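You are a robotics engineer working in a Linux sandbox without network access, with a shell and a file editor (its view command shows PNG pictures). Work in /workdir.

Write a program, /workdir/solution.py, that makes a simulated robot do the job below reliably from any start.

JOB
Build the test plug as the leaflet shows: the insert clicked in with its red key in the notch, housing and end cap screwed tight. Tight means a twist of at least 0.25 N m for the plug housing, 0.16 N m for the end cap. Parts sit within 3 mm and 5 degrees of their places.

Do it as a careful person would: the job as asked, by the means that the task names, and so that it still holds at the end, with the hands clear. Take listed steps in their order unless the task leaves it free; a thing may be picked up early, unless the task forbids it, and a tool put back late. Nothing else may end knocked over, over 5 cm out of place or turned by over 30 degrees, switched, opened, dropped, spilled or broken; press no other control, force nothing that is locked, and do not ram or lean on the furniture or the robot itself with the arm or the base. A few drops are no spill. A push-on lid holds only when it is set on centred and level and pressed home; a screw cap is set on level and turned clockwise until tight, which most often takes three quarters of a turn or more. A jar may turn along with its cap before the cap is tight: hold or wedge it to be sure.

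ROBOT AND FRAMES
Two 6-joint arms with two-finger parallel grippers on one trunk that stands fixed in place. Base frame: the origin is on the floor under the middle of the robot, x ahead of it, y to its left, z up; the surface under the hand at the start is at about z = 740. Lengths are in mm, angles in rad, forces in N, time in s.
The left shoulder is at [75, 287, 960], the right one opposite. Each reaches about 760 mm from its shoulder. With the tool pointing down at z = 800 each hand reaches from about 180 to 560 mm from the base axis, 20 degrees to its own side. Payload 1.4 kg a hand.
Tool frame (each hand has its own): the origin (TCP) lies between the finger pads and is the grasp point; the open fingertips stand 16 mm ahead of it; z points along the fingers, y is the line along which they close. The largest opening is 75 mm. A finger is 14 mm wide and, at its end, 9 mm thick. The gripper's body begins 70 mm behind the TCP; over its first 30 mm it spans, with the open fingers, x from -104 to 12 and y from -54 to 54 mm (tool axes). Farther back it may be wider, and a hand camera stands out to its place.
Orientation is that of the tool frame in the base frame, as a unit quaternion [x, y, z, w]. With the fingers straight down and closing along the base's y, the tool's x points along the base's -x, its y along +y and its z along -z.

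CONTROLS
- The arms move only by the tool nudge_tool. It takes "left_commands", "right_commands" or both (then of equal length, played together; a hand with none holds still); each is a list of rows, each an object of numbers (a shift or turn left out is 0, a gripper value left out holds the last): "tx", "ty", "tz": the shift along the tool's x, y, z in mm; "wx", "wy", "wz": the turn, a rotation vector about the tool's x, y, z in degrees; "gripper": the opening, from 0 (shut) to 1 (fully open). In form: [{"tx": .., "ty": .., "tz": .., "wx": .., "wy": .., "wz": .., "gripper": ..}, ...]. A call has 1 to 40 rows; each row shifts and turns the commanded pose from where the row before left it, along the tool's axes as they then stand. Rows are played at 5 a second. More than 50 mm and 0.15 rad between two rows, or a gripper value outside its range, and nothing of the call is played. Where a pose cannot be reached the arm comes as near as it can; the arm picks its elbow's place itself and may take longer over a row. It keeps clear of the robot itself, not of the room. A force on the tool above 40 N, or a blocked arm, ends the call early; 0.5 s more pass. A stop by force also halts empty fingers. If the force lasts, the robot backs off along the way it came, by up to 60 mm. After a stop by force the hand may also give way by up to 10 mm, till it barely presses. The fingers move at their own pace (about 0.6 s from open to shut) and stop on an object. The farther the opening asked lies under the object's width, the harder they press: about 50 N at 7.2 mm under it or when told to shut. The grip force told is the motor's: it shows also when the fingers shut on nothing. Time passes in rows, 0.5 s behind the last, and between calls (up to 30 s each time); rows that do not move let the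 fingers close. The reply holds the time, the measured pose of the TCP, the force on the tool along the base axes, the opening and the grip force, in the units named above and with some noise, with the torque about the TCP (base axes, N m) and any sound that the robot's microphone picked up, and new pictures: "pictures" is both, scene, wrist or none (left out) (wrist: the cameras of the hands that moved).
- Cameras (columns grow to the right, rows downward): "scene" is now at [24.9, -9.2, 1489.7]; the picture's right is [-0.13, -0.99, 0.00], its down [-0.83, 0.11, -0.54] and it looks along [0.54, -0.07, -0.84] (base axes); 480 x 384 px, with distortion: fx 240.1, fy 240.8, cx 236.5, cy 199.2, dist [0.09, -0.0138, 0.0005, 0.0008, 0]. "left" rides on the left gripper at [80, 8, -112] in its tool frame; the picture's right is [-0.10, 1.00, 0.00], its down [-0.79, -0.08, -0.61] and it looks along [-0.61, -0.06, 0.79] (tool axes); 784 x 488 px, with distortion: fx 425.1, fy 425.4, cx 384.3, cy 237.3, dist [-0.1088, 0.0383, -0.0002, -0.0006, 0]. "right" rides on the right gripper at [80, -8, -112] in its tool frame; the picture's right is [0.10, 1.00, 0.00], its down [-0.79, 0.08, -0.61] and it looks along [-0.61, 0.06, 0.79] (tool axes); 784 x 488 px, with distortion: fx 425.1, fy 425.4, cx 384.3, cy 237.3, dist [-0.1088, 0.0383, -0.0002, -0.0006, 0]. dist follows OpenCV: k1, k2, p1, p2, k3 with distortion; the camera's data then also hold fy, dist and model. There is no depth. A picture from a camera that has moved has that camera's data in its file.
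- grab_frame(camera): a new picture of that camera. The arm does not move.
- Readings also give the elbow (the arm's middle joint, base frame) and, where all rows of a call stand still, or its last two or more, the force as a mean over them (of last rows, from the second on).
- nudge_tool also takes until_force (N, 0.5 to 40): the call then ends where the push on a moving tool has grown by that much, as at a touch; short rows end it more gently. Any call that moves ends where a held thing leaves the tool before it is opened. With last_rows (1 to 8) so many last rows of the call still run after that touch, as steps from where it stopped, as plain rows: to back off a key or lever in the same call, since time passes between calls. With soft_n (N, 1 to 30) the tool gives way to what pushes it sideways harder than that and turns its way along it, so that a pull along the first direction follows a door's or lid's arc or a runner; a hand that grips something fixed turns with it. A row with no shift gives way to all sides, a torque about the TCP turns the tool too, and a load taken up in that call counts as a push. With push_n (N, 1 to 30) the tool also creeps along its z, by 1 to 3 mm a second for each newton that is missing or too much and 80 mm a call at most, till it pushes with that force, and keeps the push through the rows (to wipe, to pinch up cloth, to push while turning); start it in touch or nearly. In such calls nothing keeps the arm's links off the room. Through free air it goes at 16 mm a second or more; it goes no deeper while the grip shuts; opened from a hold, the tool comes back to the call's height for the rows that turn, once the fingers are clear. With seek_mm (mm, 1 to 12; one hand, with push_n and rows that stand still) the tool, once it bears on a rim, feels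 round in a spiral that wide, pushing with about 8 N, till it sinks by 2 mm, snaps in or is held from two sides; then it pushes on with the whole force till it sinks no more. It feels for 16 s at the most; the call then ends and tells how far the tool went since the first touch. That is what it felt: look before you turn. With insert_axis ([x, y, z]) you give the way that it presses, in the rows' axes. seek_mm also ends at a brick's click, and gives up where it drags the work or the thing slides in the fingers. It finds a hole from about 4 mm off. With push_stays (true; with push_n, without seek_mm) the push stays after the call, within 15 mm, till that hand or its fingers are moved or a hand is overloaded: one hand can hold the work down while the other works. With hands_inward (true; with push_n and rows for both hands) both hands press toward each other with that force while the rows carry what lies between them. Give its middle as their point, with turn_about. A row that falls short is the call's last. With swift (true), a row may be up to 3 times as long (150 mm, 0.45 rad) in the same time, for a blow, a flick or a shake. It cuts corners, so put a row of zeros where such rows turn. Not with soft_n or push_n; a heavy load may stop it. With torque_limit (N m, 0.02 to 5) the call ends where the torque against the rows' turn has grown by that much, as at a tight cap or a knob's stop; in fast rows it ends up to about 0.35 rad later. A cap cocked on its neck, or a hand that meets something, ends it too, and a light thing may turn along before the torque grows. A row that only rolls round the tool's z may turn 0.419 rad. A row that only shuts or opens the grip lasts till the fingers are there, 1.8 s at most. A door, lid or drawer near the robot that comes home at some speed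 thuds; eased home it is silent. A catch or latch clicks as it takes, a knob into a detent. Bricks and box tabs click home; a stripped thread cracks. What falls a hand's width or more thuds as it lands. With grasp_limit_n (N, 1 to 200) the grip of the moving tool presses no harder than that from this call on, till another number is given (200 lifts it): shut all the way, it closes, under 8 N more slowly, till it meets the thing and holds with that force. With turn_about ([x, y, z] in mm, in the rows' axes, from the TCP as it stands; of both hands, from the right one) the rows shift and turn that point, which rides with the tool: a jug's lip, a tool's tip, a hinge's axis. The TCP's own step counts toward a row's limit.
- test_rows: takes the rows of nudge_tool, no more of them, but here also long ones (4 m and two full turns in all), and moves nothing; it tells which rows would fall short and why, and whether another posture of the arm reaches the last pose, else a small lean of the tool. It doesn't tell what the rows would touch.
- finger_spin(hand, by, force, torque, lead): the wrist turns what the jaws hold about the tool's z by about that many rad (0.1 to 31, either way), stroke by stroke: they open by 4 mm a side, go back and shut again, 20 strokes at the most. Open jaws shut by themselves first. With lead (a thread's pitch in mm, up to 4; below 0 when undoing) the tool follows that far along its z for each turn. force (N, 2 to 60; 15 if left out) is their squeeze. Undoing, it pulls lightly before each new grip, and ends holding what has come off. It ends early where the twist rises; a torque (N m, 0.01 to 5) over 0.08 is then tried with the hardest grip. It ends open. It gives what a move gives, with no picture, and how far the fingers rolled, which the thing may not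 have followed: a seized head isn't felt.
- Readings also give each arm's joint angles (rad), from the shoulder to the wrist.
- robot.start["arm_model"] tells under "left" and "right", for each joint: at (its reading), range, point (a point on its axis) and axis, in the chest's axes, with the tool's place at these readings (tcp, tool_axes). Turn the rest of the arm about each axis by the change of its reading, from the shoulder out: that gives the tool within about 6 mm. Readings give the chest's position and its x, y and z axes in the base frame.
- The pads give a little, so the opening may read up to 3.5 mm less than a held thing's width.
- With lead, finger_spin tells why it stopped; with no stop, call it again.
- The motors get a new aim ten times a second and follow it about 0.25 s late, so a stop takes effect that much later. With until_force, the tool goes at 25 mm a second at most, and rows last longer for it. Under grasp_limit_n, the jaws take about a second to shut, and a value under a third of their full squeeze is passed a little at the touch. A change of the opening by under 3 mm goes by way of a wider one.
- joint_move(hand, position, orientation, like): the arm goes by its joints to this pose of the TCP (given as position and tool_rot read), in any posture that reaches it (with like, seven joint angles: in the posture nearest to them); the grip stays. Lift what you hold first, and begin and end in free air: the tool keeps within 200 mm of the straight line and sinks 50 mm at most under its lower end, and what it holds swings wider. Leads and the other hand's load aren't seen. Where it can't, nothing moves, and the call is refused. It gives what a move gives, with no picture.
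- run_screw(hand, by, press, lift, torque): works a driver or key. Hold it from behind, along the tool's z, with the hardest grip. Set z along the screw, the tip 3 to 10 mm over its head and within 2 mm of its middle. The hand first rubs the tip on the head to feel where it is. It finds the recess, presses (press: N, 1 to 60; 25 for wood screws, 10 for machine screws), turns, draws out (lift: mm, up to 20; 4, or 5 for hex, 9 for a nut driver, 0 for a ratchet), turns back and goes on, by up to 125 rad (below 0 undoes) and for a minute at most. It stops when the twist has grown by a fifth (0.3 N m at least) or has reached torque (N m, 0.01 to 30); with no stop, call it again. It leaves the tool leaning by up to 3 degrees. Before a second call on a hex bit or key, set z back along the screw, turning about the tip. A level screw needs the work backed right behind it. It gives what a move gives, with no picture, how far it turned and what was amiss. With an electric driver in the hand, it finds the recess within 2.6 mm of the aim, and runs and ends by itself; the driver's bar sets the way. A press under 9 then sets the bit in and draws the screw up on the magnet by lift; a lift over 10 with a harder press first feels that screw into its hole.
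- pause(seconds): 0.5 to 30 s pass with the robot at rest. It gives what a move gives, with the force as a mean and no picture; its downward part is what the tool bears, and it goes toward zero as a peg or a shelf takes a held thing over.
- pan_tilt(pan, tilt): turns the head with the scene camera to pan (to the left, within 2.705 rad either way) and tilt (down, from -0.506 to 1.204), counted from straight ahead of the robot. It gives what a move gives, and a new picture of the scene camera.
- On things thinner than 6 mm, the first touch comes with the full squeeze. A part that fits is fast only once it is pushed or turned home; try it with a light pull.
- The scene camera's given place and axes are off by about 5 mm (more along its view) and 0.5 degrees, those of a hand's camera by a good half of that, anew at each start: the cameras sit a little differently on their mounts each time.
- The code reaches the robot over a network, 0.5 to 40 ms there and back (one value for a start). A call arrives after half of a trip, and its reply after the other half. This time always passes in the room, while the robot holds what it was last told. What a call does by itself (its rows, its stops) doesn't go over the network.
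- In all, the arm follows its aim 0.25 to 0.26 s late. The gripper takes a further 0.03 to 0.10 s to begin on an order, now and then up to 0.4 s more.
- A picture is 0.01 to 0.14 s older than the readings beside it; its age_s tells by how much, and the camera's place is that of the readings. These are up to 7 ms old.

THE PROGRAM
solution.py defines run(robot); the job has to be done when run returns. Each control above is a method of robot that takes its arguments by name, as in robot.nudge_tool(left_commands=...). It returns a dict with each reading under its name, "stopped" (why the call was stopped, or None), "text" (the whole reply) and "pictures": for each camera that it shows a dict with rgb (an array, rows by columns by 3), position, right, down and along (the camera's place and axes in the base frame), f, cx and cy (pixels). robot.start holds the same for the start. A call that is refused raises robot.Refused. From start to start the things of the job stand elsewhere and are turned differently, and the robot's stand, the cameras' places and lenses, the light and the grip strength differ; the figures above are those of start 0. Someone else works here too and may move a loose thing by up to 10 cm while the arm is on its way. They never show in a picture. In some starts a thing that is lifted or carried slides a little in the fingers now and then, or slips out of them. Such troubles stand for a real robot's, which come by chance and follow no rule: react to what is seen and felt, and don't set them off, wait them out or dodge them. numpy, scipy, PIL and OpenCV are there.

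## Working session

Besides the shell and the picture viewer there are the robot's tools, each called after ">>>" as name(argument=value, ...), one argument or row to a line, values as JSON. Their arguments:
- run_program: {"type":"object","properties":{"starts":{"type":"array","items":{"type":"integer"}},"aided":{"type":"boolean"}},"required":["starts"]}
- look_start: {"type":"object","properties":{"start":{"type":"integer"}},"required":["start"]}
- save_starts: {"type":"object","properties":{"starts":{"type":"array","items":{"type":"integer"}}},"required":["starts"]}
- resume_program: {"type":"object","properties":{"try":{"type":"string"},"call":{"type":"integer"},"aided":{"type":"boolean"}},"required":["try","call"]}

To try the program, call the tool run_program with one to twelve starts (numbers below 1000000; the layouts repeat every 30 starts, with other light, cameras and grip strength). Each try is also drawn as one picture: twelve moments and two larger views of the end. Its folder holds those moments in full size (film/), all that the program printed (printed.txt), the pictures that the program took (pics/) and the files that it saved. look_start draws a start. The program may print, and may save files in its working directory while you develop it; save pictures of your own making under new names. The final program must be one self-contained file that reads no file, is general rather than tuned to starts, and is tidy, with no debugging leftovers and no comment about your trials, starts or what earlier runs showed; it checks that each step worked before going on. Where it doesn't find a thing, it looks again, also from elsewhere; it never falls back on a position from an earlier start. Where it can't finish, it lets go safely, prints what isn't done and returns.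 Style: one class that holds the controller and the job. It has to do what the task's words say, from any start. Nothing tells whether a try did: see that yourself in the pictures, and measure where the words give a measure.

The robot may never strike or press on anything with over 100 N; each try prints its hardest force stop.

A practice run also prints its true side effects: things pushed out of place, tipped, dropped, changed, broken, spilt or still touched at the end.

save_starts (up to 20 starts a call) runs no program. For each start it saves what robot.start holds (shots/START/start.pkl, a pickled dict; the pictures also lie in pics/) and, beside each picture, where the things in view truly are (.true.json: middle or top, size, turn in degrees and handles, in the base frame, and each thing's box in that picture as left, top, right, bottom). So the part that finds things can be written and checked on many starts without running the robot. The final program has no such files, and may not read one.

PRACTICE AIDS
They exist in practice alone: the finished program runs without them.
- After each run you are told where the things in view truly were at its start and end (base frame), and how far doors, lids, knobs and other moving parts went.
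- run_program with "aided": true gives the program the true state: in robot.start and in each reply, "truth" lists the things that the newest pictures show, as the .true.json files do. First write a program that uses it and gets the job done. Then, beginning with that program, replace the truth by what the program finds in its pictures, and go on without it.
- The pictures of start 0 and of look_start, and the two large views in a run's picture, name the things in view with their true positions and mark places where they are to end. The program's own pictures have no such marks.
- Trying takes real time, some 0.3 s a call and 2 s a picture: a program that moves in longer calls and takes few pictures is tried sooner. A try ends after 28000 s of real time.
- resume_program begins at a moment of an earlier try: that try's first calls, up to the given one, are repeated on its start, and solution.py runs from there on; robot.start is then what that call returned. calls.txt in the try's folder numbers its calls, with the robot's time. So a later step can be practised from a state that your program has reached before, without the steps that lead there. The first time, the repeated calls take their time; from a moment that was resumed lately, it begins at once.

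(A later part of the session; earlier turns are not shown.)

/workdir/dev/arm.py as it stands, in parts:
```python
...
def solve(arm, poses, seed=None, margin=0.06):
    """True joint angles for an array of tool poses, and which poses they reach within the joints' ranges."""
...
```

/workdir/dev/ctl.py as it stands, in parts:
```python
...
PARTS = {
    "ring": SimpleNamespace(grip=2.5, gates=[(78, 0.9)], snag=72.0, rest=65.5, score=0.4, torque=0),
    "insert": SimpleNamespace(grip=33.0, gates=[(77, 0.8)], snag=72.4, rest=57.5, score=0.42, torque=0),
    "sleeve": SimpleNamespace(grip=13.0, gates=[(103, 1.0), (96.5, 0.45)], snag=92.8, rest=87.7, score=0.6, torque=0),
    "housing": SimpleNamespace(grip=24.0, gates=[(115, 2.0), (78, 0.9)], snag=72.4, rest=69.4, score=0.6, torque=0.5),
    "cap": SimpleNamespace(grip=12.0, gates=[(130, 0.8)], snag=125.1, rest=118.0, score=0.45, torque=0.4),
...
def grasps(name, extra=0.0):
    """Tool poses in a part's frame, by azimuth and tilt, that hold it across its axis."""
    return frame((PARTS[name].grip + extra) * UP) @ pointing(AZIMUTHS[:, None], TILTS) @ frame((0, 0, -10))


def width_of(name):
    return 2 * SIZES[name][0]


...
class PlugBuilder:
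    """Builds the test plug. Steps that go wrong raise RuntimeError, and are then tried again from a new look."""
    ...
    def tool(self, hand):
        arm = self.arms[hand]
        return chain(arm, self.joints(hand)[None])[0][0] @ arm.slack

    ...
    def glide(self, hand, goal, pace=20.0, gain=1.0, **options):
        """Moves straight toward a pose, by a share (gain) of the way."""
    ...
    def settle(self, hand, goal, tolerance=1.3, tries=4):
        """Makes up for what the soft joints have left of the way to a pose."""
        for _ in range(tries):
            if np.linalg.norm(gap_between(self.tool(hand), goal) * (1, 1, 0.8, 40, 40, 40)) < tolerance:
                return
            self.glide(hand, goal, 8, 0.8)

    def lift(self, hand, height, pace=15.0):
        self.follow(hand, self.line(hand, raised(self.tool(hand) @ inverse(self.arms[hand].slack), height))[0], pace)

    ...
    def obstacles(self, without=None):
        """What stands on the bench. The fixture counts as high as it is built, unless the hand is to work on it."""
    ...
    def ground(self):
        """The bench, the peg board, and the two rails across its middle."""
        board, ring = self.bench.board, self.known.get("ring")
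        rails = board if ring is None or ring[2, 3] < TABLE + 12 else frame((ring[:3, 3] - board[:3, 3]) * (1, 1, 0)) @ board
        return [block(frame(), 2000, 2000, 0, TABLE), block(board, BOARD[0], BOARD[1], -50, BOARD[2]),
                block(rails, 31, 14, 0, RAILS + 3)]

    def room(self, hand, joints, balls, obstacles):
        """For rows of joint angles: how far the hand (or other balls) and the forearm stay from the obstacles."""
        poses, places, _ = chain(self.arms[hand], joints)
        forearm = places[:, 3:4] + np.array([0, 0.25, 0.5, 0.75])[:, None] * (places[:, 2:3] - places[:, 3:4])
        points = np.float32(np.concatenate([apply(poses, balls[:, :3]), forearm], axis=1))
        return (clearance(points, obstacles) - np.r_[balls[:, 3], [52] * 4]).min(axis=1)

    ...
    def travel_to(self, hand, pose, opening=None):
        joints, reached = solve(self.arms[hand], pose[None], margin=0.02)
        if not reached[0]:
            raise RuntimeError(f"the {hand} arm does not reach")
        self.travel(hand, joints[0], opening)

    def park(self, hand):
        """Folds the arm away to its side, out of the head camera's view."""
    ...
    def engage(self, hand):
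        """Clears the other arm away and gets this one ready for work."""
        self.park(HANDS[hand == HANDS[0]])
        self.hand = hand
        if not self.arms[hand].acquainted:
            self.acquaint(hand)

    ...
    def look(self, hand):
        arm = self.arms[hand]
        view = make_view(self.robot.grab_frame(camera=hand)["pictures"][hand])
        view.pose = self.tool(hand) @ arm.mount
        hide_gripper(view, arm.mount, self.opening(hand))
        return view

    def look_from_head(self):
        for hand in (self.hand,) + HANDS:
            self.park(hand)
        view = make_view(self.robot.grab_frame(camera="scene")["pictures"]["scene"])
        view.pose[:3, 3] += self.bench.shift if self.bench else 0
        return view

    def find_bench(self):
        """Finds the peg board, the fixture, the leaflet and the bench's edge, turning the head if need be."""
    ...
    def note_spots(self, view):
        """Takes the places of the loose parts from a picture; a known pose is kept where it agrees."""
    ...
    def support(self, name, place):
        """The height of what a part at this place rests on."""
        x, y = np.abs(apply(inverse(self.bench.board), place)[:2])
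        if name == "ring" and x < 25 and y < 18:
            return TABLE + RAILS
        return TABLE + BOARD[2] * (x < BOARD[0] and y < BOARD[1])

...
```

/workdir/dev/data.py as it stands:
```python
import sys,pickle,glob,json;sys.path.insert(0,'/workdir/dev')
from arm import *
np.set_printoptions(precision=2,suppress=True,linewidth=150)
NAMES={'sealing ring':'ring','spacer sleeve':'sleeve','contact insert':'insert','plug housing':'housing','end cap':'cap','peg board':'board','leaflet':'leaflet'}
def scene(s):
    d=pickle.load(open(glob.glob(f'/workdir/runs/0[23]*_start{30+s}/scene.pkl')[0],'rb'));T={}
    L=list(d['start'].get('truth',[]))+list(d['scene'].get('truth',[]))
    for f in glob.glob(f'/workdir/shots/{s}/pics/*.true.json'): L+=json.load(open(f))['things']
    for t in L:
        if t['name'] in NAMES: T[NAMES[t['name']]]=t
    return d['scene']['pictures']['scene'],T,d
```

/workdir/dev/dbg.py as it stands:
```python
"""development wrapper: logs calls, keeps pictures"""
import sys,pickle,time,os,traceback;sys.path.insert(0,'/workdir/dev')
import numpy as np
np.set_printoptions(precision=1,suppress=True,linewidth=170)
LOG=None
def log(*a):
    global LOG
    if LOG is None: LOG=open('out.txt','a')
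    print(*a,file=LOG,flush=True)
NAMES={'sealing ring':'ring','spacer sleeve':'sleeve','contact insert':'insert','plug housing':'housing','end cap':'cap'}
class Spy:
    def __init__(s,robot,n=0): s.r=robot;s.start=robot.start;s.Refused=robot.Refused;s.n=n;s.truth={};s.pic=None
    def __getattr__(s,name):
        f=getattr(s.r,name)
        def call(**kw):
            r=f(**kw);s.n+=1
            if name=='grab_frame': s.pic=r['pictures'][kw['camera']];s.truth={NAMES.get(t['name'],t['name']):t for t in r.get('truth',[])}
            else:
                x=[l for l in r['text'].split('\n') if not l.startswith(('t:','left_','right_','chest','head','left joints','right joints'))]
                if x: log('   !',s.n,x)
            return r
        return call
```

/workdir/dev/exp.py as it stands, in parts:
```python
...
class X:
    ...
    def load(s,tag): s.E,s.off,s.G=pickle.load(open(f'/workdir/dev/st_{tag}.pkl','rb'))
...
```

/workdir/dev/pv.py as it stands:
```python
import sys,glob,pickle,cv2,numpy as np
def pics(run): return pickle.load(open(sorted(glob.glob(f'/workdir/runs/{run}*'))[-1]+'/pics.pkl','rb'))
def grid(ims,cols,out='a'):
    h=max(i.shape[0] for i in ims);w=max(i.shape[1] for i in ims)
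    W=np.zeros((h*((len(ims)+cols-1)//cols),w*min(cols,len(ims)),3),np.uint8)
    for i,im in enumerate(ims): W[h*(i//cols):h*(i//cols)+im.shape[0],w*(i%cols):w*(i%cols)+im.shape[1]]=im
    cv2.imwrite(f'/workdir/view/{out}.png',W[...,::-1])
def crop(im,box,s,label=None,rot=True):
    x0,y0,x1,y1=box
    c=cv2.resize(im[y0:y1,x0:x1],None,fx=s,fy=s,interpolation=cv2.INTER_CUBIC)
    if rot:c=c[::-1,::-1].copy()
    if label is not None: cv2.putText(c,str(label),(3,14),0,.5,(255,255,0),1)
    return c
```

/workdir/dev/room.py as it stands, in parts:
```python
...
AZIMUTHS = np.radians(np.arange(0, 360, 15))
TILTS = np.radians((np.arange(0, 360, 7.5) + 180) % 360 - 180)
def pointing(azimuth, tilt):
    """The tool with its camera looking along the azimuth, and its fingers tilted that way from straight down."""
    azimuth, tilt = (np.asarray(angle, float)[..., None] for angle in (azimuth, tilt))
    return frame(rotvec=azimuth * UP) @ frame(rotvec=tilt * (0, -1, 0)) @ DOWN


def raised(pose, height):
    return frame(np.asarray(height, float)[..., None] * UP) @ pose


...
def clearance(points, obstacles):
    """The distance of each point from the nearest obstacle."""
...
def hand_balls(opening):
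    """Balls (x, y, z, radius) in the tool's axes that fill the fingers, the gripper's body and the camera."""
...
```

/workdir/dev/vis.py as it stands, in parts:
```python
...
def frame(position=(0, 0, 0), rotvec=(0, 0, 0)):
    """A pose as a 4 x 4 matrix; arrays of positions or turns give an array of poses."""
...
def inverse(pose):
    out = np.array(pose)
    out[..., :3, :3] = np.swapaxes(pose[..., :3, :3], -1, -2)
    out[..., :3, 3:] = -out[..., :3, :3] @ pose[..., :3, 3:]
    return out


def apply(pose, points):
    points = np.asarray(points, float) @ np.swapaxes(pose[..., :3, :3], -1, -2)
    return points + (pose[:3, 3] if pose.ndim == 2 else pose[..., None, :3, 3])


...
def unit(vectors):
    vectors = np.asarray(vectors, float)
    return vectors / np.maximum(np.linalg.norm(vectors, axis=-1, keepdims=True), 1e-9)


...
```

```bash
                self.swing(hand, twist, pace=2)
            self.lift(hand, -7 * (pressed < 10), 3)
            pressed += 7 * (pressed < 10)
            if self.clicked or self.measure(hand)[2, 3] < 54:
                break
        else:
            raise RuntimeError("the insert's key did not find the notch")
        while not self.clicked and pressed < 45:
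            self.lift(hand, -5, 3)
            pressed += 5
        if not self.clicked:
            raise RuntimeError("the insert did not click in")
        return pressed

    def swing(self, hand, angle, sink=0.0, pace=40.0, **options):
        """Turns the tool about the plug's axis, sinking by so much a turn. Returns the angle that it was sent."""
        arm, fixture = self.arms[hand], self.bench.fixture
        angles = np.linspace(0, angle, 2 + int(abs(angle) / 0.1))[1:, None]
        poses = fixture @ frame(angles * sink / (2 * np.pi) * UP, angles * UP) @ inverse(fixture) @ self.tool(hand)
        joints = self.joints(hand)
        roll = np.sign(chain(arm, joints[None])[2][0, 5, 5]) * np.eye(6)[5]
        path, reached = solve(arm, poses @ inverse(arm.slack), joints + angles * roll, 0.03)
        count = np.cumprod(reached).sum()
        if count:
            self.follow(hand, path[:count], pace, **options)
        return angles[count - 1, 0] if count else 0.0

    def choose_stroke(self, name):
        """The hand, the first grasp and the angle of the longest clockwise stroke round a screwed part."""
        holds = grasps(name, 1.0)[:, :5]
        cost = self.strain(self.bench.fixture @ frame(self.built[name] * UP) @ holds, width_of(name) + 16, self.obstacles("plug"), 5)
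        steps = np.cumprod([np.roll(cost < 4 + min(self.setbacks, 3), step, axis=1) for step in range(16)], axis=0).sum(axis=0)
        merit = np.where(steps > 2, steps - 10 * TILTS[:5], -np.inf)
        merit[HANDS.index(self.hand)] += 1.5
        best = cheapest(-merit)
        self.trace("stroke", None, (HANDS[best[0]], best, steps[best]))
        if np.isinf(merit[best]):
            raise RuntimeError(f"neither hand can turn the {name}")
        return HANDS[best[0]], holds[best[1:]], (steps[best] - 1) * AZIMUTHS[1]

    def turn(self, hand, name, stroke):
        """Turns the gripped part clockwise by a stroke at most. Returns the angle, and whether the part is tight."""
        start, sent, torque = self.tool(hand), 0.0, PARTS[name].torque

        def turned():
            return (0.5 - turn_of(upright(self.tool(hand) @ inverse(start)))[2]) % (2 * np.pi) - 0.5

        while stroke - turned() > 0.12:
            if not self.swing(hand, turned() - stroke, PITCH, torque_limit=0.25) or not self.reading["stopped"]:
                break
            for sent in np.cumsum([0.045] * 8):
                if not self.swing(hand, -0.045, rest=3):
                    return turned(), False
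                self.trace("torque", None, (np.degrees(turned()), self.reading[hand + "_moment"]))
                if self.reading[hand + "_moment"][2] > torque:
                    self.swing(hand, 0.08)
                    return turned(), True
        return turned(), False

    def screw(self, name):
        """Screws a part down, stroke by stroke, till it is tight."""
        hand, hold, stroke = self.choose_stroke(name)
        self.engage(hand)
        opening = width_of(name) + 16
        self.travel_to(hand, self.bench.fixture @ frame((self.built[name] + SIZES[name][1] - PARTS[name].grip + 15) * UP) @ hold, opening)
        self.sight_fixture(hand, self.look(hand))
        total = 0.0
        while total < 7 * 2 * np.pi:
            goal = self.bench.fixture @ frame(self.built[name] * UP) @ hold
            self.glide(hand, goal, 10)
            self.settle(hand, goal, 1.8, 3)
            self.grip(hand, 0)
            if abs(self.opening(hand) + 1.5 - width_of(name)) > 3.5:
                raise RuntimeError(f"the fingers missed the {name} on the fixture")
            angle, tight = self.turn(hand, name, stroke)
            self.trace("turned", None, (np.degrees(angle), np.degrees(total + angle), self.reading[hand + "_moment"]))
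            self.grip(hand, opening)
            if tight:
                self.built[name] = SEATS[name]
                return
            total += max(angle, 0.3)
            self.built[name] = max(SEATS[name], self.built[name] - angle * PITCH / (2 * np.pi))
            self.swing(hand, angle)
        raise RuntimeError(f"the {name} did not come tight")

    def inspect(self, hand, name):
        """Withdraws from the fixture and looks whether the part sits where it should."""
        height = self.built.pop(name)
        self.lift(hand, max(SIZES[name][1] - PARTS[name].grip, 0) + 25)
        view = self.look(hand)
        bare = SimpleNamespace(**{**vars(view), "hidden": view.hidden.copy()})
        hide(bare, hull_of(name, inverse(view.pose) @ self.bench.fixture @ frame(height * UP)), 3)
        self.sight_fixture(hand, bare)
        view.pose = bare.pose
        result = refit(view, name, self.bench.fixture @ frame(height * UP), 6, 3, 0.06)
        self.trace("inspect", view, {name: result})
        self.trace("measure", None, inverse(self.bench.fixture) @ result.pose)
        self.built[name] = height

    def install(self, name):
        if name not in self.built:
            self.fetch(name)
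            hand, self.clicked = self.hand, False
            pressed = self.set_on(hand)
            if name == "insert":
                pressed += self.click_in(hand)
            self.lift(hand, 0.7 * pressed)
            self.release(hand)
            self.built[name] = PARTS[name].rest if PARTS[name].torque else SEATS[name]
            self.inspect(hand, name)
        if PARTS[name].torque:
            self.screw(name)
            self.inspect(self.hand, name)

    def recover(self):
        """Gets back to empty hands in free air."""
        hand = self.hand
        if self.held:
            self.lift(hand, 45)
            name = self.held.name
            poses = frame(self.free_spots(name))[:, None] @ frame(rotvec=np.outer(AZIMUTHS, UP)) @ inverse(self.held.pose)
            cost = self.strain(poses, width_of(name) + 16, self.obstacles(), 25)[HANDS.index(hand)]
            self.put_down(hand, poses[cheapest(cost)])
        else:
            self.grip(hand, min(max(self.opening(hand) + 12, 45), 60))
            self.lift(hand, 45)

    def build(self):
        self.find_bench()
        for name in PARTS:
            for self.setbacks in range(6):
                try:
                    self.install(name)
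                    break
                except RuntimeError as error:
                    self.trace("ERROR", None, str(error))
                    self.recover()
            else:
                print("not done", name)
                break
        self.park(self.hand)

    def trace(self, *args):
        pass
EOF
sed -i 's/^BOARD = (36.0, 160.0, 6.0)/BOARD, RAILS = (36.0, 160.0, 6.0), 15.0/' dev/scene.py
cat > dev/tplan.py <<'EOF'
from data import *
from ctl import *
import time
S=pickle.load(open('/workdir/dev/scenes.pkl','rb'))
LY={8:(-140,0),9:(0,0),22:(0,0)}
from looks import all_looks,view_of
L=all_looks();lying={}
for i,s in((37,9),(57,22),(32,8)):
    l=L[i];lying[s]=recognise(view_of(l),'insert',l['guess'][:3,3],32).pose
for s in (map(int,sys.argv[1:]) if sys.argv[1:] else range(30)):
    pic,T,d=scene(s);B,F,Lf,K=S[s];st=pickle.load(open(f'/workdir/shots/{s}/start.pkl','rb'))
    b=PlugBuilder(SimpleNamespace(start=st));b.bench=SimpleNamespace(board=B,fixture=F,leaflet=Lf,brink=K,shift=np.zeros(3),first=F);out=[]
    def tr(tag,v,x):
        if tag=='plan': out.append('%s %.0f %s t%.0f%s'%(x[0][0],x[1],x[2][0],x[4],'' if x[5] is None else ' PUT'))
        if tag=='stroke': out.append('(%s t%d n%d)'%(x[0][0],x[1][2],x[2]))
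    b.trace=tr
    for n in PARTS:
        if n not in T: continue
        c=np.array(T[n]['centre'],float);P=frame([c[0],c[1],b.support(n,c)],UP*np.radians(T[n]['yaw']-90))
        if n=='insert' and s in lying: P=lying[s];P=frame(c-middle_of(n,P))@P;P=raised(P,740-hull_of(n,P)[:,2].min())
        b.known[n]=b.loose[n]=P
    t=time.time()
    for n in PARTS:
        try:
            if n in b.known: b.plan(n)
        except RuntimeError as e: pass
        b.known.pop(n,0);b.loose.pop(n,0);b.built[n]=SEATS[n]
        if PARTS[n].torque: b.choose_stroke(n)
    print(s,' | '.join(out),'%.0fs'%(time.time()-t),flush=True)
EOF
python3 dev/tplan.py $(seq 0 14) > /tmp/p1 2>&1 & python3 dev/tplan.py $(seq 15 29) > /tmp/p2 2>&1; wait; cat /tmp/p1 /tmp/p2
```

```text
0 r 6 r t30 | i 4 l t30 | s 0 l t0 | h 1 l t-7 | (l t2 n13) | c 9 r t22 PUT | (l t3 n11) 9s
1 r 0 r t0 | i 0 l t0 | s 0 r t0 | h 0 r t0 | (l t0 n16) | c 0 r t0 | (l t0 n16) 5s
2 r 0 l t0 | i 7 r t53 PUT | s inf l t0 | h 0 l t0 | (l t0 n15) | c 0 l t0 | (l t0 n15) 20s
3 r 0 r t0 | i 2 r t0 | s 0 l t0 | h 0 l t0 | (l t0 n15) | c 0 r t0 | (l t0 n15) 4s
4 r 0 r t0 | i 0 r t0 | s 1 r t-7 | h 0 l t0 | (l t0 n16) | c 0 r t0 | (l t0 n16) 4s
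5 r 0 r t0 | i 2 r t22 | s 2 r t-15 | h 0 r t0 | (r t0 n16) | c 0 r t0 | (r t0 n16) 4s
6 r 1 r t7 | i 7 l t30 PUT | s 0 l t0 | h 0 l t0 | (l t1 n15) | c 0 r t0 | (l t1 n15) 8s
7 r 1 r t-7 | i 2 r t15 | s 7 l t45 PUT | h 0 l t0 | (l t0 n16) | c 2 r t-15 | (l t0 n16) 8s
8 r 0 r t0 | i 18 r t-60 PUT | s 1 r t-7 | h 2 r t22 | (l t0 n16) | c 0 l t0 | (l t0 n16) 7s
9 r 0 r t0 | i 8 r t53 PUT | s 0 r t0 | h 7 r t45 PUT | (r t0 n16) | c 4 r t0 | (r t0 n16) 10s
10 r 0 r t0 | i 0 l t0 | s 0 l t0 | h 0 r t0 | (l t0 n16) | c 3 l t30 | (l t0 n16) 4s
11 r 2 l t15 | i 4 r t30 | s 3 r t30 | h 0 l t0 | (l t0 n15) | c 0 l t0 | (l t0 n15) 5s
12 r 0 r t0 | i 4 l t15 | s 2 r t15 | h 0 r t0 | (r t0 n15) | c 0 r t0 | (r t0 n15) 4s
13 r 0 r t0 | i 0 r t0 | s 1 r t-7 | h 11 r t53 PUT | (r t0 n15) | c 0 r t0 | (r t0 n15) 8s
14 r 4 l t30 | i 7 l t45 PUT | s 3 r t30 | h 0 l t0 | (l t0 n16) | c 3 l t30 | (l t1 n15) 8s
15 r 0 r t0 | i 3 l t22 | s 3 r t30 | h 0 l t0 | (l t0 n15) | c 1 r t-7 | (l t0 n15) 5s
16 r 0 r t0 | i 3 r t-15 | s 0 r t0 | h 0 l t0 | (r t0 n16) | c 0 r t0 | (r t0 n16) 5s
17 r 0 r t0 | i 2 r t15 | s 2 r t22 | h 2 r t15 | (r t0 n15) | c inf l t0 | (r t0 n15) 16s
18 r 3 l t30 | i 0 l t0 | s 1 l t0 | h 2 l t22 | (l t0 n16) | c 3 r t30 | (l t0 n16) 5s
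19 r 3 l t30 | i 1 l t0 | s 2 l t22 | h 1 l t-7 | (l t0 n15) | c 0 l t0 | (l t0 n15) 4s
20 r 1 r t-7 | i 7 l t38 PUT | s 1 l t-7 | h 0 l t0 | (l t0 n16) | c 1 l t-7 | (l t0 n16) 8s
21 r 0 r t0 | i 1 r t0 | s 0 r t0 | h 1 r t-7 | (r t0 n16) | c 0 r t0 | (r t0 n16) 4s
22 r 0 l t0 | i 21 l t128 PUT | s 0 l t0 | h 7 r t45 PUT | (l t1 n15) | c 13 l t-22 PUT | (l t1 n15) 21s
23 r 0 r t0 | i 2 r t22 | s 0 r t0 | h 0 r t0 | (r t0 n16) | c 2 r t22 | (r t0 n16) 3s
24 r 1 r t-7 | i 3 l t22 | s 3 l t30 | h 1 l t-7 | (l t0 n15) | c 0 l t0 | (l t0 n15) 3s
25 r 0 r t0 | i 1 r t0 | s 0 r t0 | h 0 r t0 | (r t0 n16) | c 7 r t-15 | (r t0 n16) 4s
26 r 0 r t0 | i 0 r t0 | s 11 l t45 PUT | h 2 l t22 | (l t1 n16) | c 0 l t0 | (l t1 n16) 9s
27 r 0 r t0 | i 3 l t22 | s 0 l t0 | h 0 r t0 | (l t0 n16) | c 3 r t-7 | (l t0 n16) 4s
28 r 6 r t30 | i 2 r t22 | s 1 r t-7 | h 0 l t0 | (l t1 n15) | c inf l t0 | (l t1 n15) 15s
29 r 2 r t15 | i 0 l t0 | s 1 l t-7 | h 11 l t53 PUT | (l t0 n15) | c inf l t0 | (l t0 n15) 17s
```

```bash
cd /workdir && cat > /tmp/a.py <<'EOF'
import sys;sys.path.insert(0,'/workdir/dev')
from data import *
from ctl import *
S=pickle.load(open('/workdir/dev/scenes.pkl','rb'))
for s,n in((2,'sleeve'),(17,'cap'),(28,'cap'),(29,'cap'),(22,'cap'),(25,'cap')):
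    pic,T,d=scene(s);B,F,Lf,K=S[s];st=pickle.load(open(f'/workdir/shots/{s}/start.pkl','rb'))
    b=PlugBuilder(SimpleNamespace(start=st));b.bench=SimpleNamespace(board=B,fixture=F,leaflet=Lf,brink=K,shift=np.zeros(3),first=F)
    for m in PARTS:
        if m==n:break
        b.built[m]=SEATS[m]
    c=np.array(T[n]['centre'],float);P=frame([c[0],c[1],b.support(n,c)])
    print(s,n,c,'tilt',T[n]['tilt'],'inF',apply(inverse(F),c),'inB',apply(inverse(B),c),'inL',apply(inverse(Lf),c),'dist',[round(np.hypot(c[0]-60,c[1]-y)) for y in(300,-300)])
    G=(P@grasps(n)).reshape(-1,4,4);idx=np.flatnonzero(G[:,2,2]<-.55);balls=hand_balls(width_of(n)+16);res=[]
    for h,a in b.arms.items():
        q,ok=solve(a,G[idx],margin=.1);i=idx[ok];q=q[ok]
        if not len(i): continue
        out=G[i,:3,3]-a.points[0];bey=solve(a,frame(10*unit(out*(1,1,0))+15*UP)@G[i],q,.04)[1]
        g=np.array([b.room(h,q,balls,[o]) for o in b.obstacles(n)]);gr=b.room(h,q,balls,b.ground())
        for k in range(len(i)):
            pts=np.float32(apply(G[i[k]],balls[:,:3]));w=(clearance(pts,b.obstacles(n)+b.ground())-balls[:,3]).argmin()
            res.append((min(g[:,k].min(),gr[k]+3),h,int(np.degrees(AZIMUTHS[i[k]//48])),np.degrees(TILTS[i[k]%48]).round(),bool(bey[k]),'obst',int(g[:,k].argmin()),g[:,k].min().round(1),'gr',gr[k].round(1),balls[w]))
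    for r in sorted(res,key=lambda r:-r[0])[:3]: print('    ',*r[1:])
EOF
python3 /tmp/a.py
```

```text
2 sleeve [486.  21. 751.] tilt 0 inF [-14.77  69.36   8.2 ] inB [126.02  68.55  11.  ] inL [243.21 -88.78  11.  ] dist [509, 533]
     right 315 22.0 False obst 6 -3.3 gr 5.2 [  2. -15. -80.  14.]
     left 315 22.0 True obst 6 -3.3 gr 5.2 [  2. -15. -80.  14.]
     right 119 45.0 False obst 2 -3.5 gr 4.5 [-5.  23.6 16.   0. ]
17 cap [692. -28. 750.] tilt 0 inF [-166.35 -215.88    7.2 ] inB [ -19.78 -220.82   10.  ] inL [  86.93 -150.01   10.  ] dist [712, 688]
     right 14 53.0 True obst 2 1.8 gr -13.3 [  87.    0. -121.   36.]
     right 0 53.0 False obst 2 6.4 gr -13.3 [  87.    0. -121.   36.]
     right 29 53.0 True obst 2 35.3 gr -19.3 [  87.    0. -121.   36.]
28 cap [686. -42. 756.] tilt 0 inF [-218.86  -99.85   13.2 ] inB [-22.12 -77.05  16.  ] inL [ 72.38 -99.45  16.  ] dist [713, 677]
     right 14 45.0 False obst 1 42.9 gr 3.5 [ 6. 28. 16.  0.]
     right 29 45.0 False obst 1 40.6 gr 3.5 [ 6. 28. 16.  0.]
     right 0 53.0 True obst 2 21.4 gr -7.3 [  87.    0. -121.   36.]
29 cap [486. 126. 750.] tilt 0 inF [ -7.63 -73.34   7.2 ] inB [131.89 -73.73  10.  ] inL [270.75 -41.56  10.  ] dist [460, 602]
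     left 45 -22.0 False obst 2 -0.6 gr 4.4 [ 6. 28. 16.  0.]
     left 45 -15.0 True obst 6 -2.8 gr 4.8 [  87.    0. -121.   36.]
     left 59 -38.0 True obst 2 -5.4 gr 4.0 [ 5.2 25.  16.   0. ]
22 cap [480.  39. 750.] tilt 0 inF [-64.38  12.83   7.2 ] inB [73.79 11.99 10.  ] inL [166.18  80.89  10.  ] dist [494, 540]
     left 239 38.0 True obst 2 -0.8 gr 3.6 [ -5. -28.  16.   0.]
     left 59 -22.0 True obst 2 -1.0 gr 4.4 [ 6. 28. 16.  0.]
     left 59 -30.0 True obst 2 -1.3 gr 4.2 [ 6. 28. 16.  0.]
25 cap [ 216. -229.  750.] tilt 0 inF [-11.99 256.85   7.2 ] inB [124.4  256.39  10.  ] inL [282.23  97.24  10.  ] dist [552, 171]
     right 29 -30.0 True obst 0 7.4 gr 4.2 [ -5.3 -25.   16.    0. ]
     left 45 -30.0 True obst 0 8.9 gr 4.2 [ -5.3 -25.   16.    0. ]
     right 45 -30.0 True obst 0 8.9 gr 4.2 [ -5.3 -25.   16.    0. ]
```

```bash
cd /workdir && cat > /tmp/a.py <<'EOF'
import sys;sys.path.insert(0,'/workdir/dev')
from data import *
from ctl import *
st=pickle.load(open(f'/workdir/shots/1/start.pkl','rb'));b=PlugBuilder(SimpleNamespace(start=st));a=b.arms['right'];print(a.low,a.high)
r=np.arange(450,760,2.)
for t in(30,40,45,50,55):
  for az in(0,20,40):
    o=[]
    for m in(.1,.03):
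        P=frame(np.c_[60+r,-300+0*r,752+0*r])@pointing(np.radians(az),np.radians(t))@frame((0,0,-10));q,ok=solve(a,P,margin=m);k=np.flatnonzero(ok).max();o.append((r[k],q[k]))
    print(t,az,o[0][0],o[1][0],o[1][1])
EOF
python3 /tmp/a.py
cat > dev/envelope.py <<'EOF'
from dbg import *
from ctl import *
def run(robot):
    R=Spy(robot);b=PlugBuilder(R);b.find_bench();b.note_spots(b.look_from_head());h='left';b.engage(h)
    for tilt,p,az in((0,(400,330),0),(55,(520,400),10),(48,(520,400),10),(-48,(270,300),0)):
        T=frame((*p,TABLE))@pointing(np.radians(az),np.radians(tilt))
        try:
            b.travel_to(h,raised(T,65),40);b.settle(h,raised(T,65));b.glide(h,raised(T,45),5);zs=[]
            for k in range(9):
                b.lift(h,-7,4);t=b.tool(h);zs.append('%.1f/%.0f/%.0f'%(t[2,3]-TABLE,np.degrees(np.arccos(-t[2,2])),b.reading[h+'_ft_force'][2]))
            log(tilt,' '.join(zs));b.look(h);b.lift(h,70)
        except RuntimeError as e: log('ERR',e);b.lift(h,70)
    b.park(h)
EOF
cat > solution.py <<'EOF'
import sys;sys.path.insert(0,'/workdir/dev')
from envelope import run
EOF
```

```text
[-2.58 -1.54  0.03 -1.54  0.03 -2.06] [3.02 2.06 3.05 1.54 3.11 2.06]
30 0 622.0 622.0 [0.   1.46 0.35 0.81 1.57 0.  ]
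30 20 616.0 616.0 [-0.03  1.44  0.38  0.83  1.38 -0.33]
30 40 600.0 600.0 [-0.06  1.43  0.39  0.92  1.22 -0.68]
40 0 662.0 662.0 [0.   1.47 0.4  0.57 1.57 0.  ]
40 20 654.0 654.0 [-0.05  1.46  0.41  0.61  1.32 -0.31]
40 40 632.0 632.0 [-0.09  1.49  0.34  0.78  1.1  -0.66]
45 0 682.0 682.0 [0.   1.53 0.33 0.5  1.57 0.  ]
45 20 672.0 672.0 [-0.05  1.49  0.4   0.51  1.29 -0.29]
45 40 646.0 646.0 [-0.1   1.49  0.38  0.67  1.04 -0.63]
50 0 698.0 698.0 [0.   1.52 0.41 0.35 1.57 0.  ]
50 20 690.0 690.0 [-0.06  1.56  0.3   0.45  1.26 -0.27]
50 40 660.0 660.0 [-0.12  1.51  0.37  0.57  0.98 -0.6 ]
55 0 714.0 714.0 [0.   1.55 0.4  0.24 1.57 0.  ]
55 20 704.0 704.0 [-0.07  1.55  0.38  0.29  1.23 -0.25]
55 40 672.0 672.0 [-0.13  1.52  0.41  0.44  0.92 -0.56]
```

>>> run_program(
  starts=[1],
  aided=true,
)

```text
start 1: the program ran to its end; ended at 95 s after 70 calls; force stops 1, the hardest at 40 N; side effects: none; picture: runs/034_start1/film.png
truly, at the start (base frame, mm): sealing ring middle [422.0, -170.0, 757.0], turned -137.0 degrees; spacer sleeve middle [245.0, -207.0, 751.0], turned -64.0 degrees; contact insert middle [398.0, 104.0, 765.0], turned -14.0 degrees; plug housing middle [493.0, -42.0, 776.0], turned -113.0 degrees; end cap middle [337.0, -300.0, 755.0], turned -128.0 degrees; leaflet middle [500.0, -370.0, 873.0], turned -138.0 degrees; peg board middle [422.0, -170.0, 747.0], turned -137.0 degrees
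truly, at the end (base frame, mm): sealing ring middle [422.0, -170.0, 757.0], turned -137.0 degrees; spacer sleeve middle [245.0, -207.0, 751.0], turned -64.0 degrees; contact insert middle [398.0, 104.0, 765.0], turned -14.0 degrees; plug housing middle [493.0, -42.0, 776.0], turned -113.0 degrees; end cap middle [337.0, -300.0, 755.0], turned -128.0 degrees; terminal block middle [216.0, -721.0, 753.0], turned -140.0 degrees; bench bin middle [247.0, -757.0, 782.0], turned -135.0 degrees; leaflet middle [500.0, -370.0, 873.0], turned -138.0 degrees; terminal block middle [279.0, -793.0, 753.0], turned -130.0 degrees
```

```bash
cd /workdir && cat runs/034_start1/out.txt
```

```text
0 39.9/0/1 32.7/0/1 26.1/0/0 19.1/0/1 12.2/0/1 5.0/0/0 -1.6/0/1 -9.2/0/1 -15.3/0/2
55 37.6/55/3 30.3/55/1 23.4/54/2 16.0/54/2 14.2/55/4 13.5/56/8 13.0/57/9 12.1/59/13 11.6/60/6
   ! 53 ['stops so far: 1, the hardest at 40 N', 'stopped in row 2 (left hand): the force on the tool passed its limit at 40 N (the readings are from after the stop); the commanded pose is now the measured one']
ERR the left arm was stopped: stopped in row 2 (left hand): the force on the tool passed its limit at 40 N (the readings are from after the stop); the commanded pose is now the measured one
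   ! 54 ['stops so far: 1, the hardest at 40 N']
   ! 55 ['stops so far: 1, the hardest at 40 N']
   ! 56 ['stops so far: 1, the hardest at 40 N']
   ! 57 ['stops so far: 1, the hardest at 40 N']
   ! 58 ['stops so far: 1, the hardest at 40 N']
   ! 59 ['stops so far: 1, the hardest at 40 N']
   ! 60 ['stops so far: 1, the hardest at 40 N']
   ! 61 ['stops so far: 1, the hardest at 40 N']
   ! 62 ['stops so far: 1, the hardest at 40 N']
   ! 63 ['stops so far: 1, the hardest at 40 N']
   ! 64 ['stops so far: 1, the hardest at 40 N']
   ! 65 ['stops so far: 1, the hardest at 40 N']
   ! 66 ['stops so far: 1, the hardest at 40 N']
   ! 67 ['stops so far: 1, the hardest at 40 N']
-48 37.9/48/2 30.9/48/0 24.5/48/1 18.8/49/5 19.3/49/5 19.6/49/11 21.2/50/12 22.9/51/14 23.5/52/18
   ! 69 ['stops so far: 1, the hardest at 40 N']
   ! 70 ['stops so far: 1, the hardest at 40 N']
```

View /workdir/runs/034_start1/film.png

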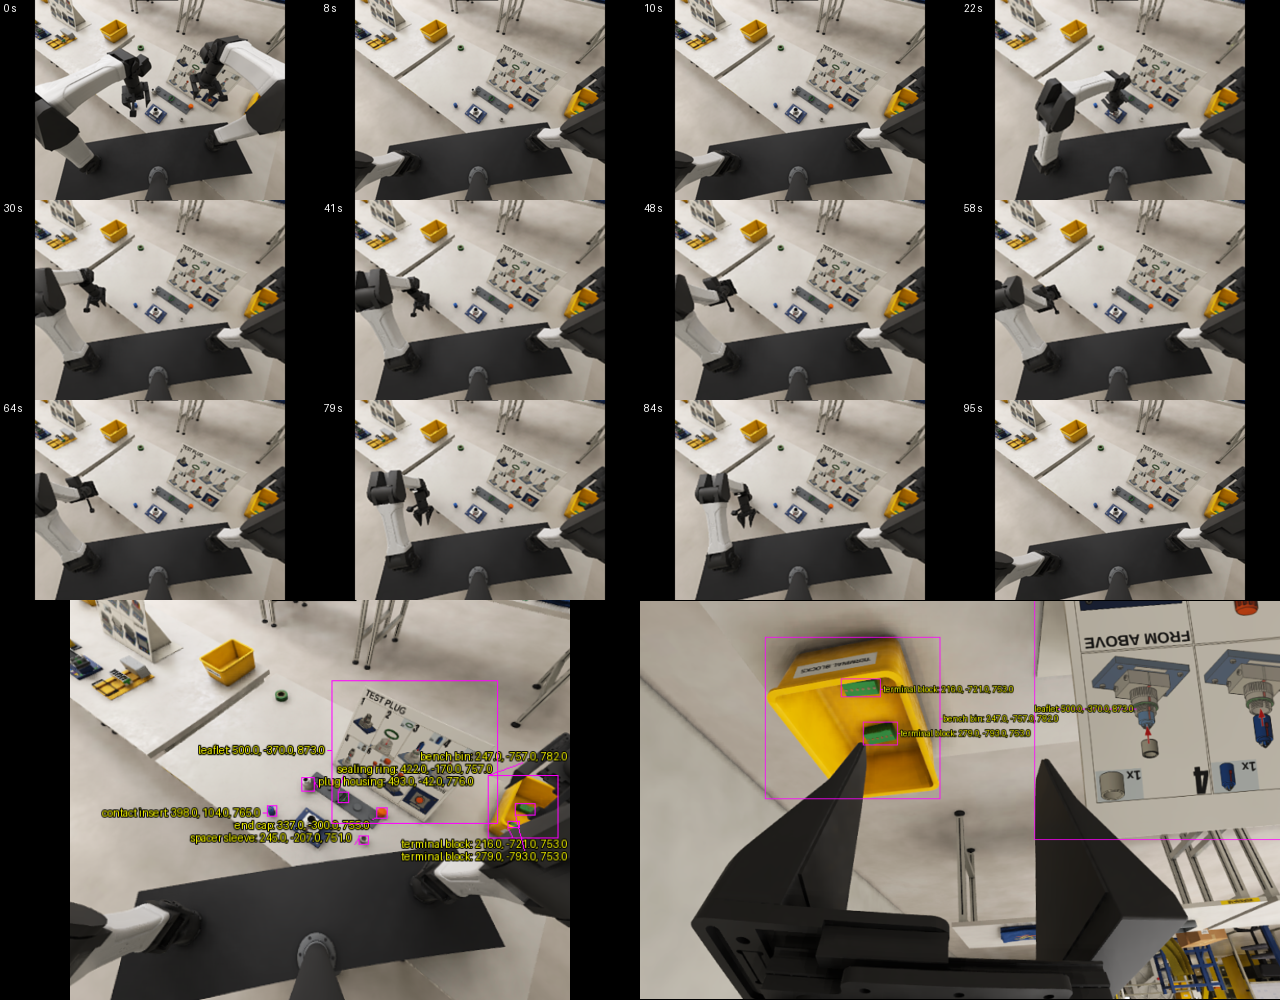

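```bash
cd /workdir && sed -n 46,56p runs/034_start1/calls.txt; ls runs/034_start1/film runs/034_start1/pics | tr '\n' ' '; cat > /tmp/a.py <<'EOF'
import sys;sys.path.insert(0,'/workdir/dev')
from pv import *
fs=sorted(glob.glob('/workdir/runs/034_start1/film/*.png'))
ims=[crop(cv2.imread(fs[i])[...,::-1],(0,70,170,240),3,i,False) for i in(6,7,8)]
ims.append(cv2.resize(cv2.imread(sorted(glob.glob('/workdir/runs/034_start1/pics/*left.png'))[-2])[::-1,::-1,::-1],None,fx=.65,fy=.65))
grid(ims,2)
EOF
rm -f view/a.png; python3 /tmp/a.py
```

```text
46 66.1 s nudge_tool
47 67.0 s nudge_tool
48 67.9 s nudge_tool
49 68.9 s nudge_tool
50 69.8 s nudge_tool
51 70.7 s nudge_tool
52 71.7 s nudge_tool
53 72.8 s nudge_tool
54 74.3 s nudge_tool
55 78.7 s nudge_tool
56 79.4 s nudge_tool
runs/034_start1/film: 00_0s.png 01_8s.png 02_10s.png 03_22s.png 04_30s.png 05_41s.png 06_48s.png 07_58s.png 08_64s.png 09_79s.png 10_84s.png 11_95s.png  runs/034_start1/pics: 000_left.json 000_left.png 000_right.json 000_right.png 000_scene.json 000_scene.png 004_scene.json 004_scene.png 005_scene.json 005_scene.png 008_left.json 008_left.png 011_left.json 011_left.png 013_left.json 013_left.png 032_left.json 032_left.png 049_left.json 049_left.png 082_left.json 082_left.png 
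```

View /workdir/view/a.png

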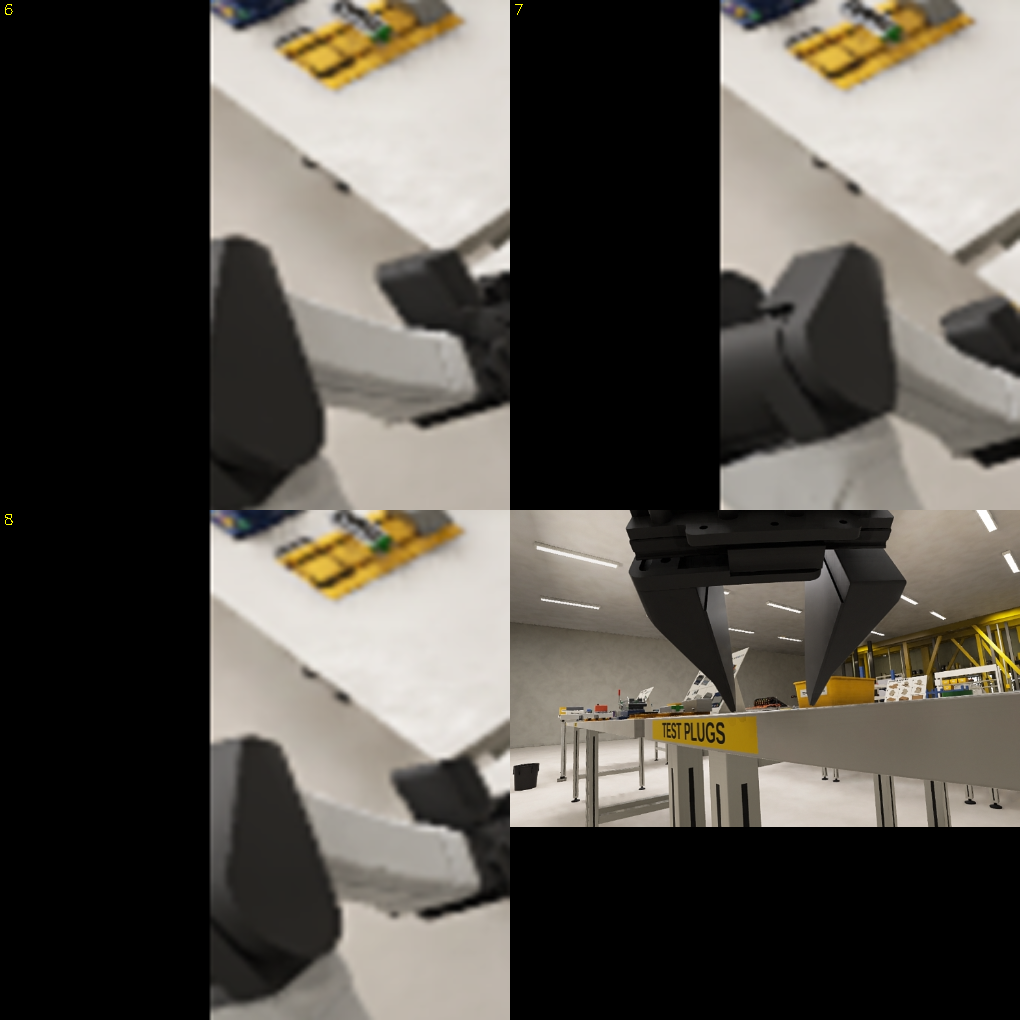

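```bash
cd /workdir && sed -i "s/'left joints','right joints'))/'left joints','right joints','stops so far'))/" dev/dbg.py && cat > dev/envelope.py <<'EOF'
from dbg import *
from ctl import *
def run(robot):
    R=Spy(robot);b=PlugBuilder(R);b.find_bench();b.note_spots(b.look_from_head());h='left';b.engage(h)
    for tilt,p,az in((35,(597,198),43),(58,(597,198),43),(52,(597,198),43)):
        T=frame((*p,TABLE))@pointing(np.radians(az),np.radians(tilt))
        try:
            b.travel_to(h,raised(T,65),40);b.settle(h,raised(T,65));b.glide(h,raised(T,50),5);zs=[]
            for k in range(9):
                b.lift(h,-6,4);t=b.tool(h);zs.append('%.1f/%.1f/%.0f'%(t[2,3]-TABLE,np.degrees(np.arccos(-t[2,2])),b.reading[h+'_ft_force'][2]))
            log(tilt,' '.join(zs));b.look(h);b.lift(h,70)
        except RuntimeError as e: log('ERR',e,zs);b.lift(h,70)
    b.park(h)
EOF
```

```text
(no output)
```

>>> run_program(
  starts=[1],
  aided=true,
)

```text
start 1: the program ran to its end; ended at 76 s after 55 calls; force stops 0; side effects: none; picture: runs/035_start1/film.png
truly, at the start (base frame, mm): sealing ring middle [422.0, -170.0, 757.0], turned -137.0 degrees; spacer sleeve middle [245.0, -207.0, 751.0], turned -64.0 degrees; contact insert middle [398.0, 104.0, 765.0], turned -14.0 degrees; plug housing middle [493.0, -42.0, 776.0], turned -113.0 degrees; end cap middle [337.0, -300.0, 755.0], turned -128.0 degrees; leaflet middle [500.0, -370.0, 873.0], turned -138.0 degrees; peg board middle [422.0, -170.0, 747.0], turned -137.0 degrees
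truly, at the end (base frame, mm): sealing ring middle [422.0, -170.0, 757.0], turned -137.0 degrees; spacer sleeve middle [245.0, -207.0, 751.0], turned -64.0 degrees; contact insert middle [398.0, 104.0, 765.0], turned -14.0 degrees; plug housing middle [493.0, -42.0, 776.0], turned -113.0 degrees; end cap middle [337.0, -300.0, 755.0], turned -128.0 degrees; terminal block middle [216.0, -721.0, 753.0], turned -140.0 degrees; bench bin middle [247.0, -757.0, 782.0], turned -135.0 degrees; leaflet middle [500.0, -370.0, 873.0], turned -138.0 degrees; terminal block middle [279.0, -793.0, 753.0], turned -130.0 degrees
```

```bash
cd /workdir && cat runs/035_start1/out.txt
```

```text
35 45.9/35.2/0 40.9/35.2/-0 35.1/35.3/1 28.5/35.2/-0 22.4/35.3/1 17.6/35.3/2 17.3/35.3/5 16.9/35.3/5 16.5/35.6/7
58 46.5/58.3/0 40.3/58.2/1 32.5/58.2/-1 27.4/58.1/1 21.6/58.0/3 20.9/57.9/4 20.3/57.8/8 19.6/57.7/9 18.3/57.4/12
52 45.8/51.9/1 39.8/51.9/1 33.5/51.9/2 27.2/52.0/-1 21.4/52.0/1 16.4/51.9/1 16.0/52.0/2 15.5/52.2/5 14.9/52.8/8
```

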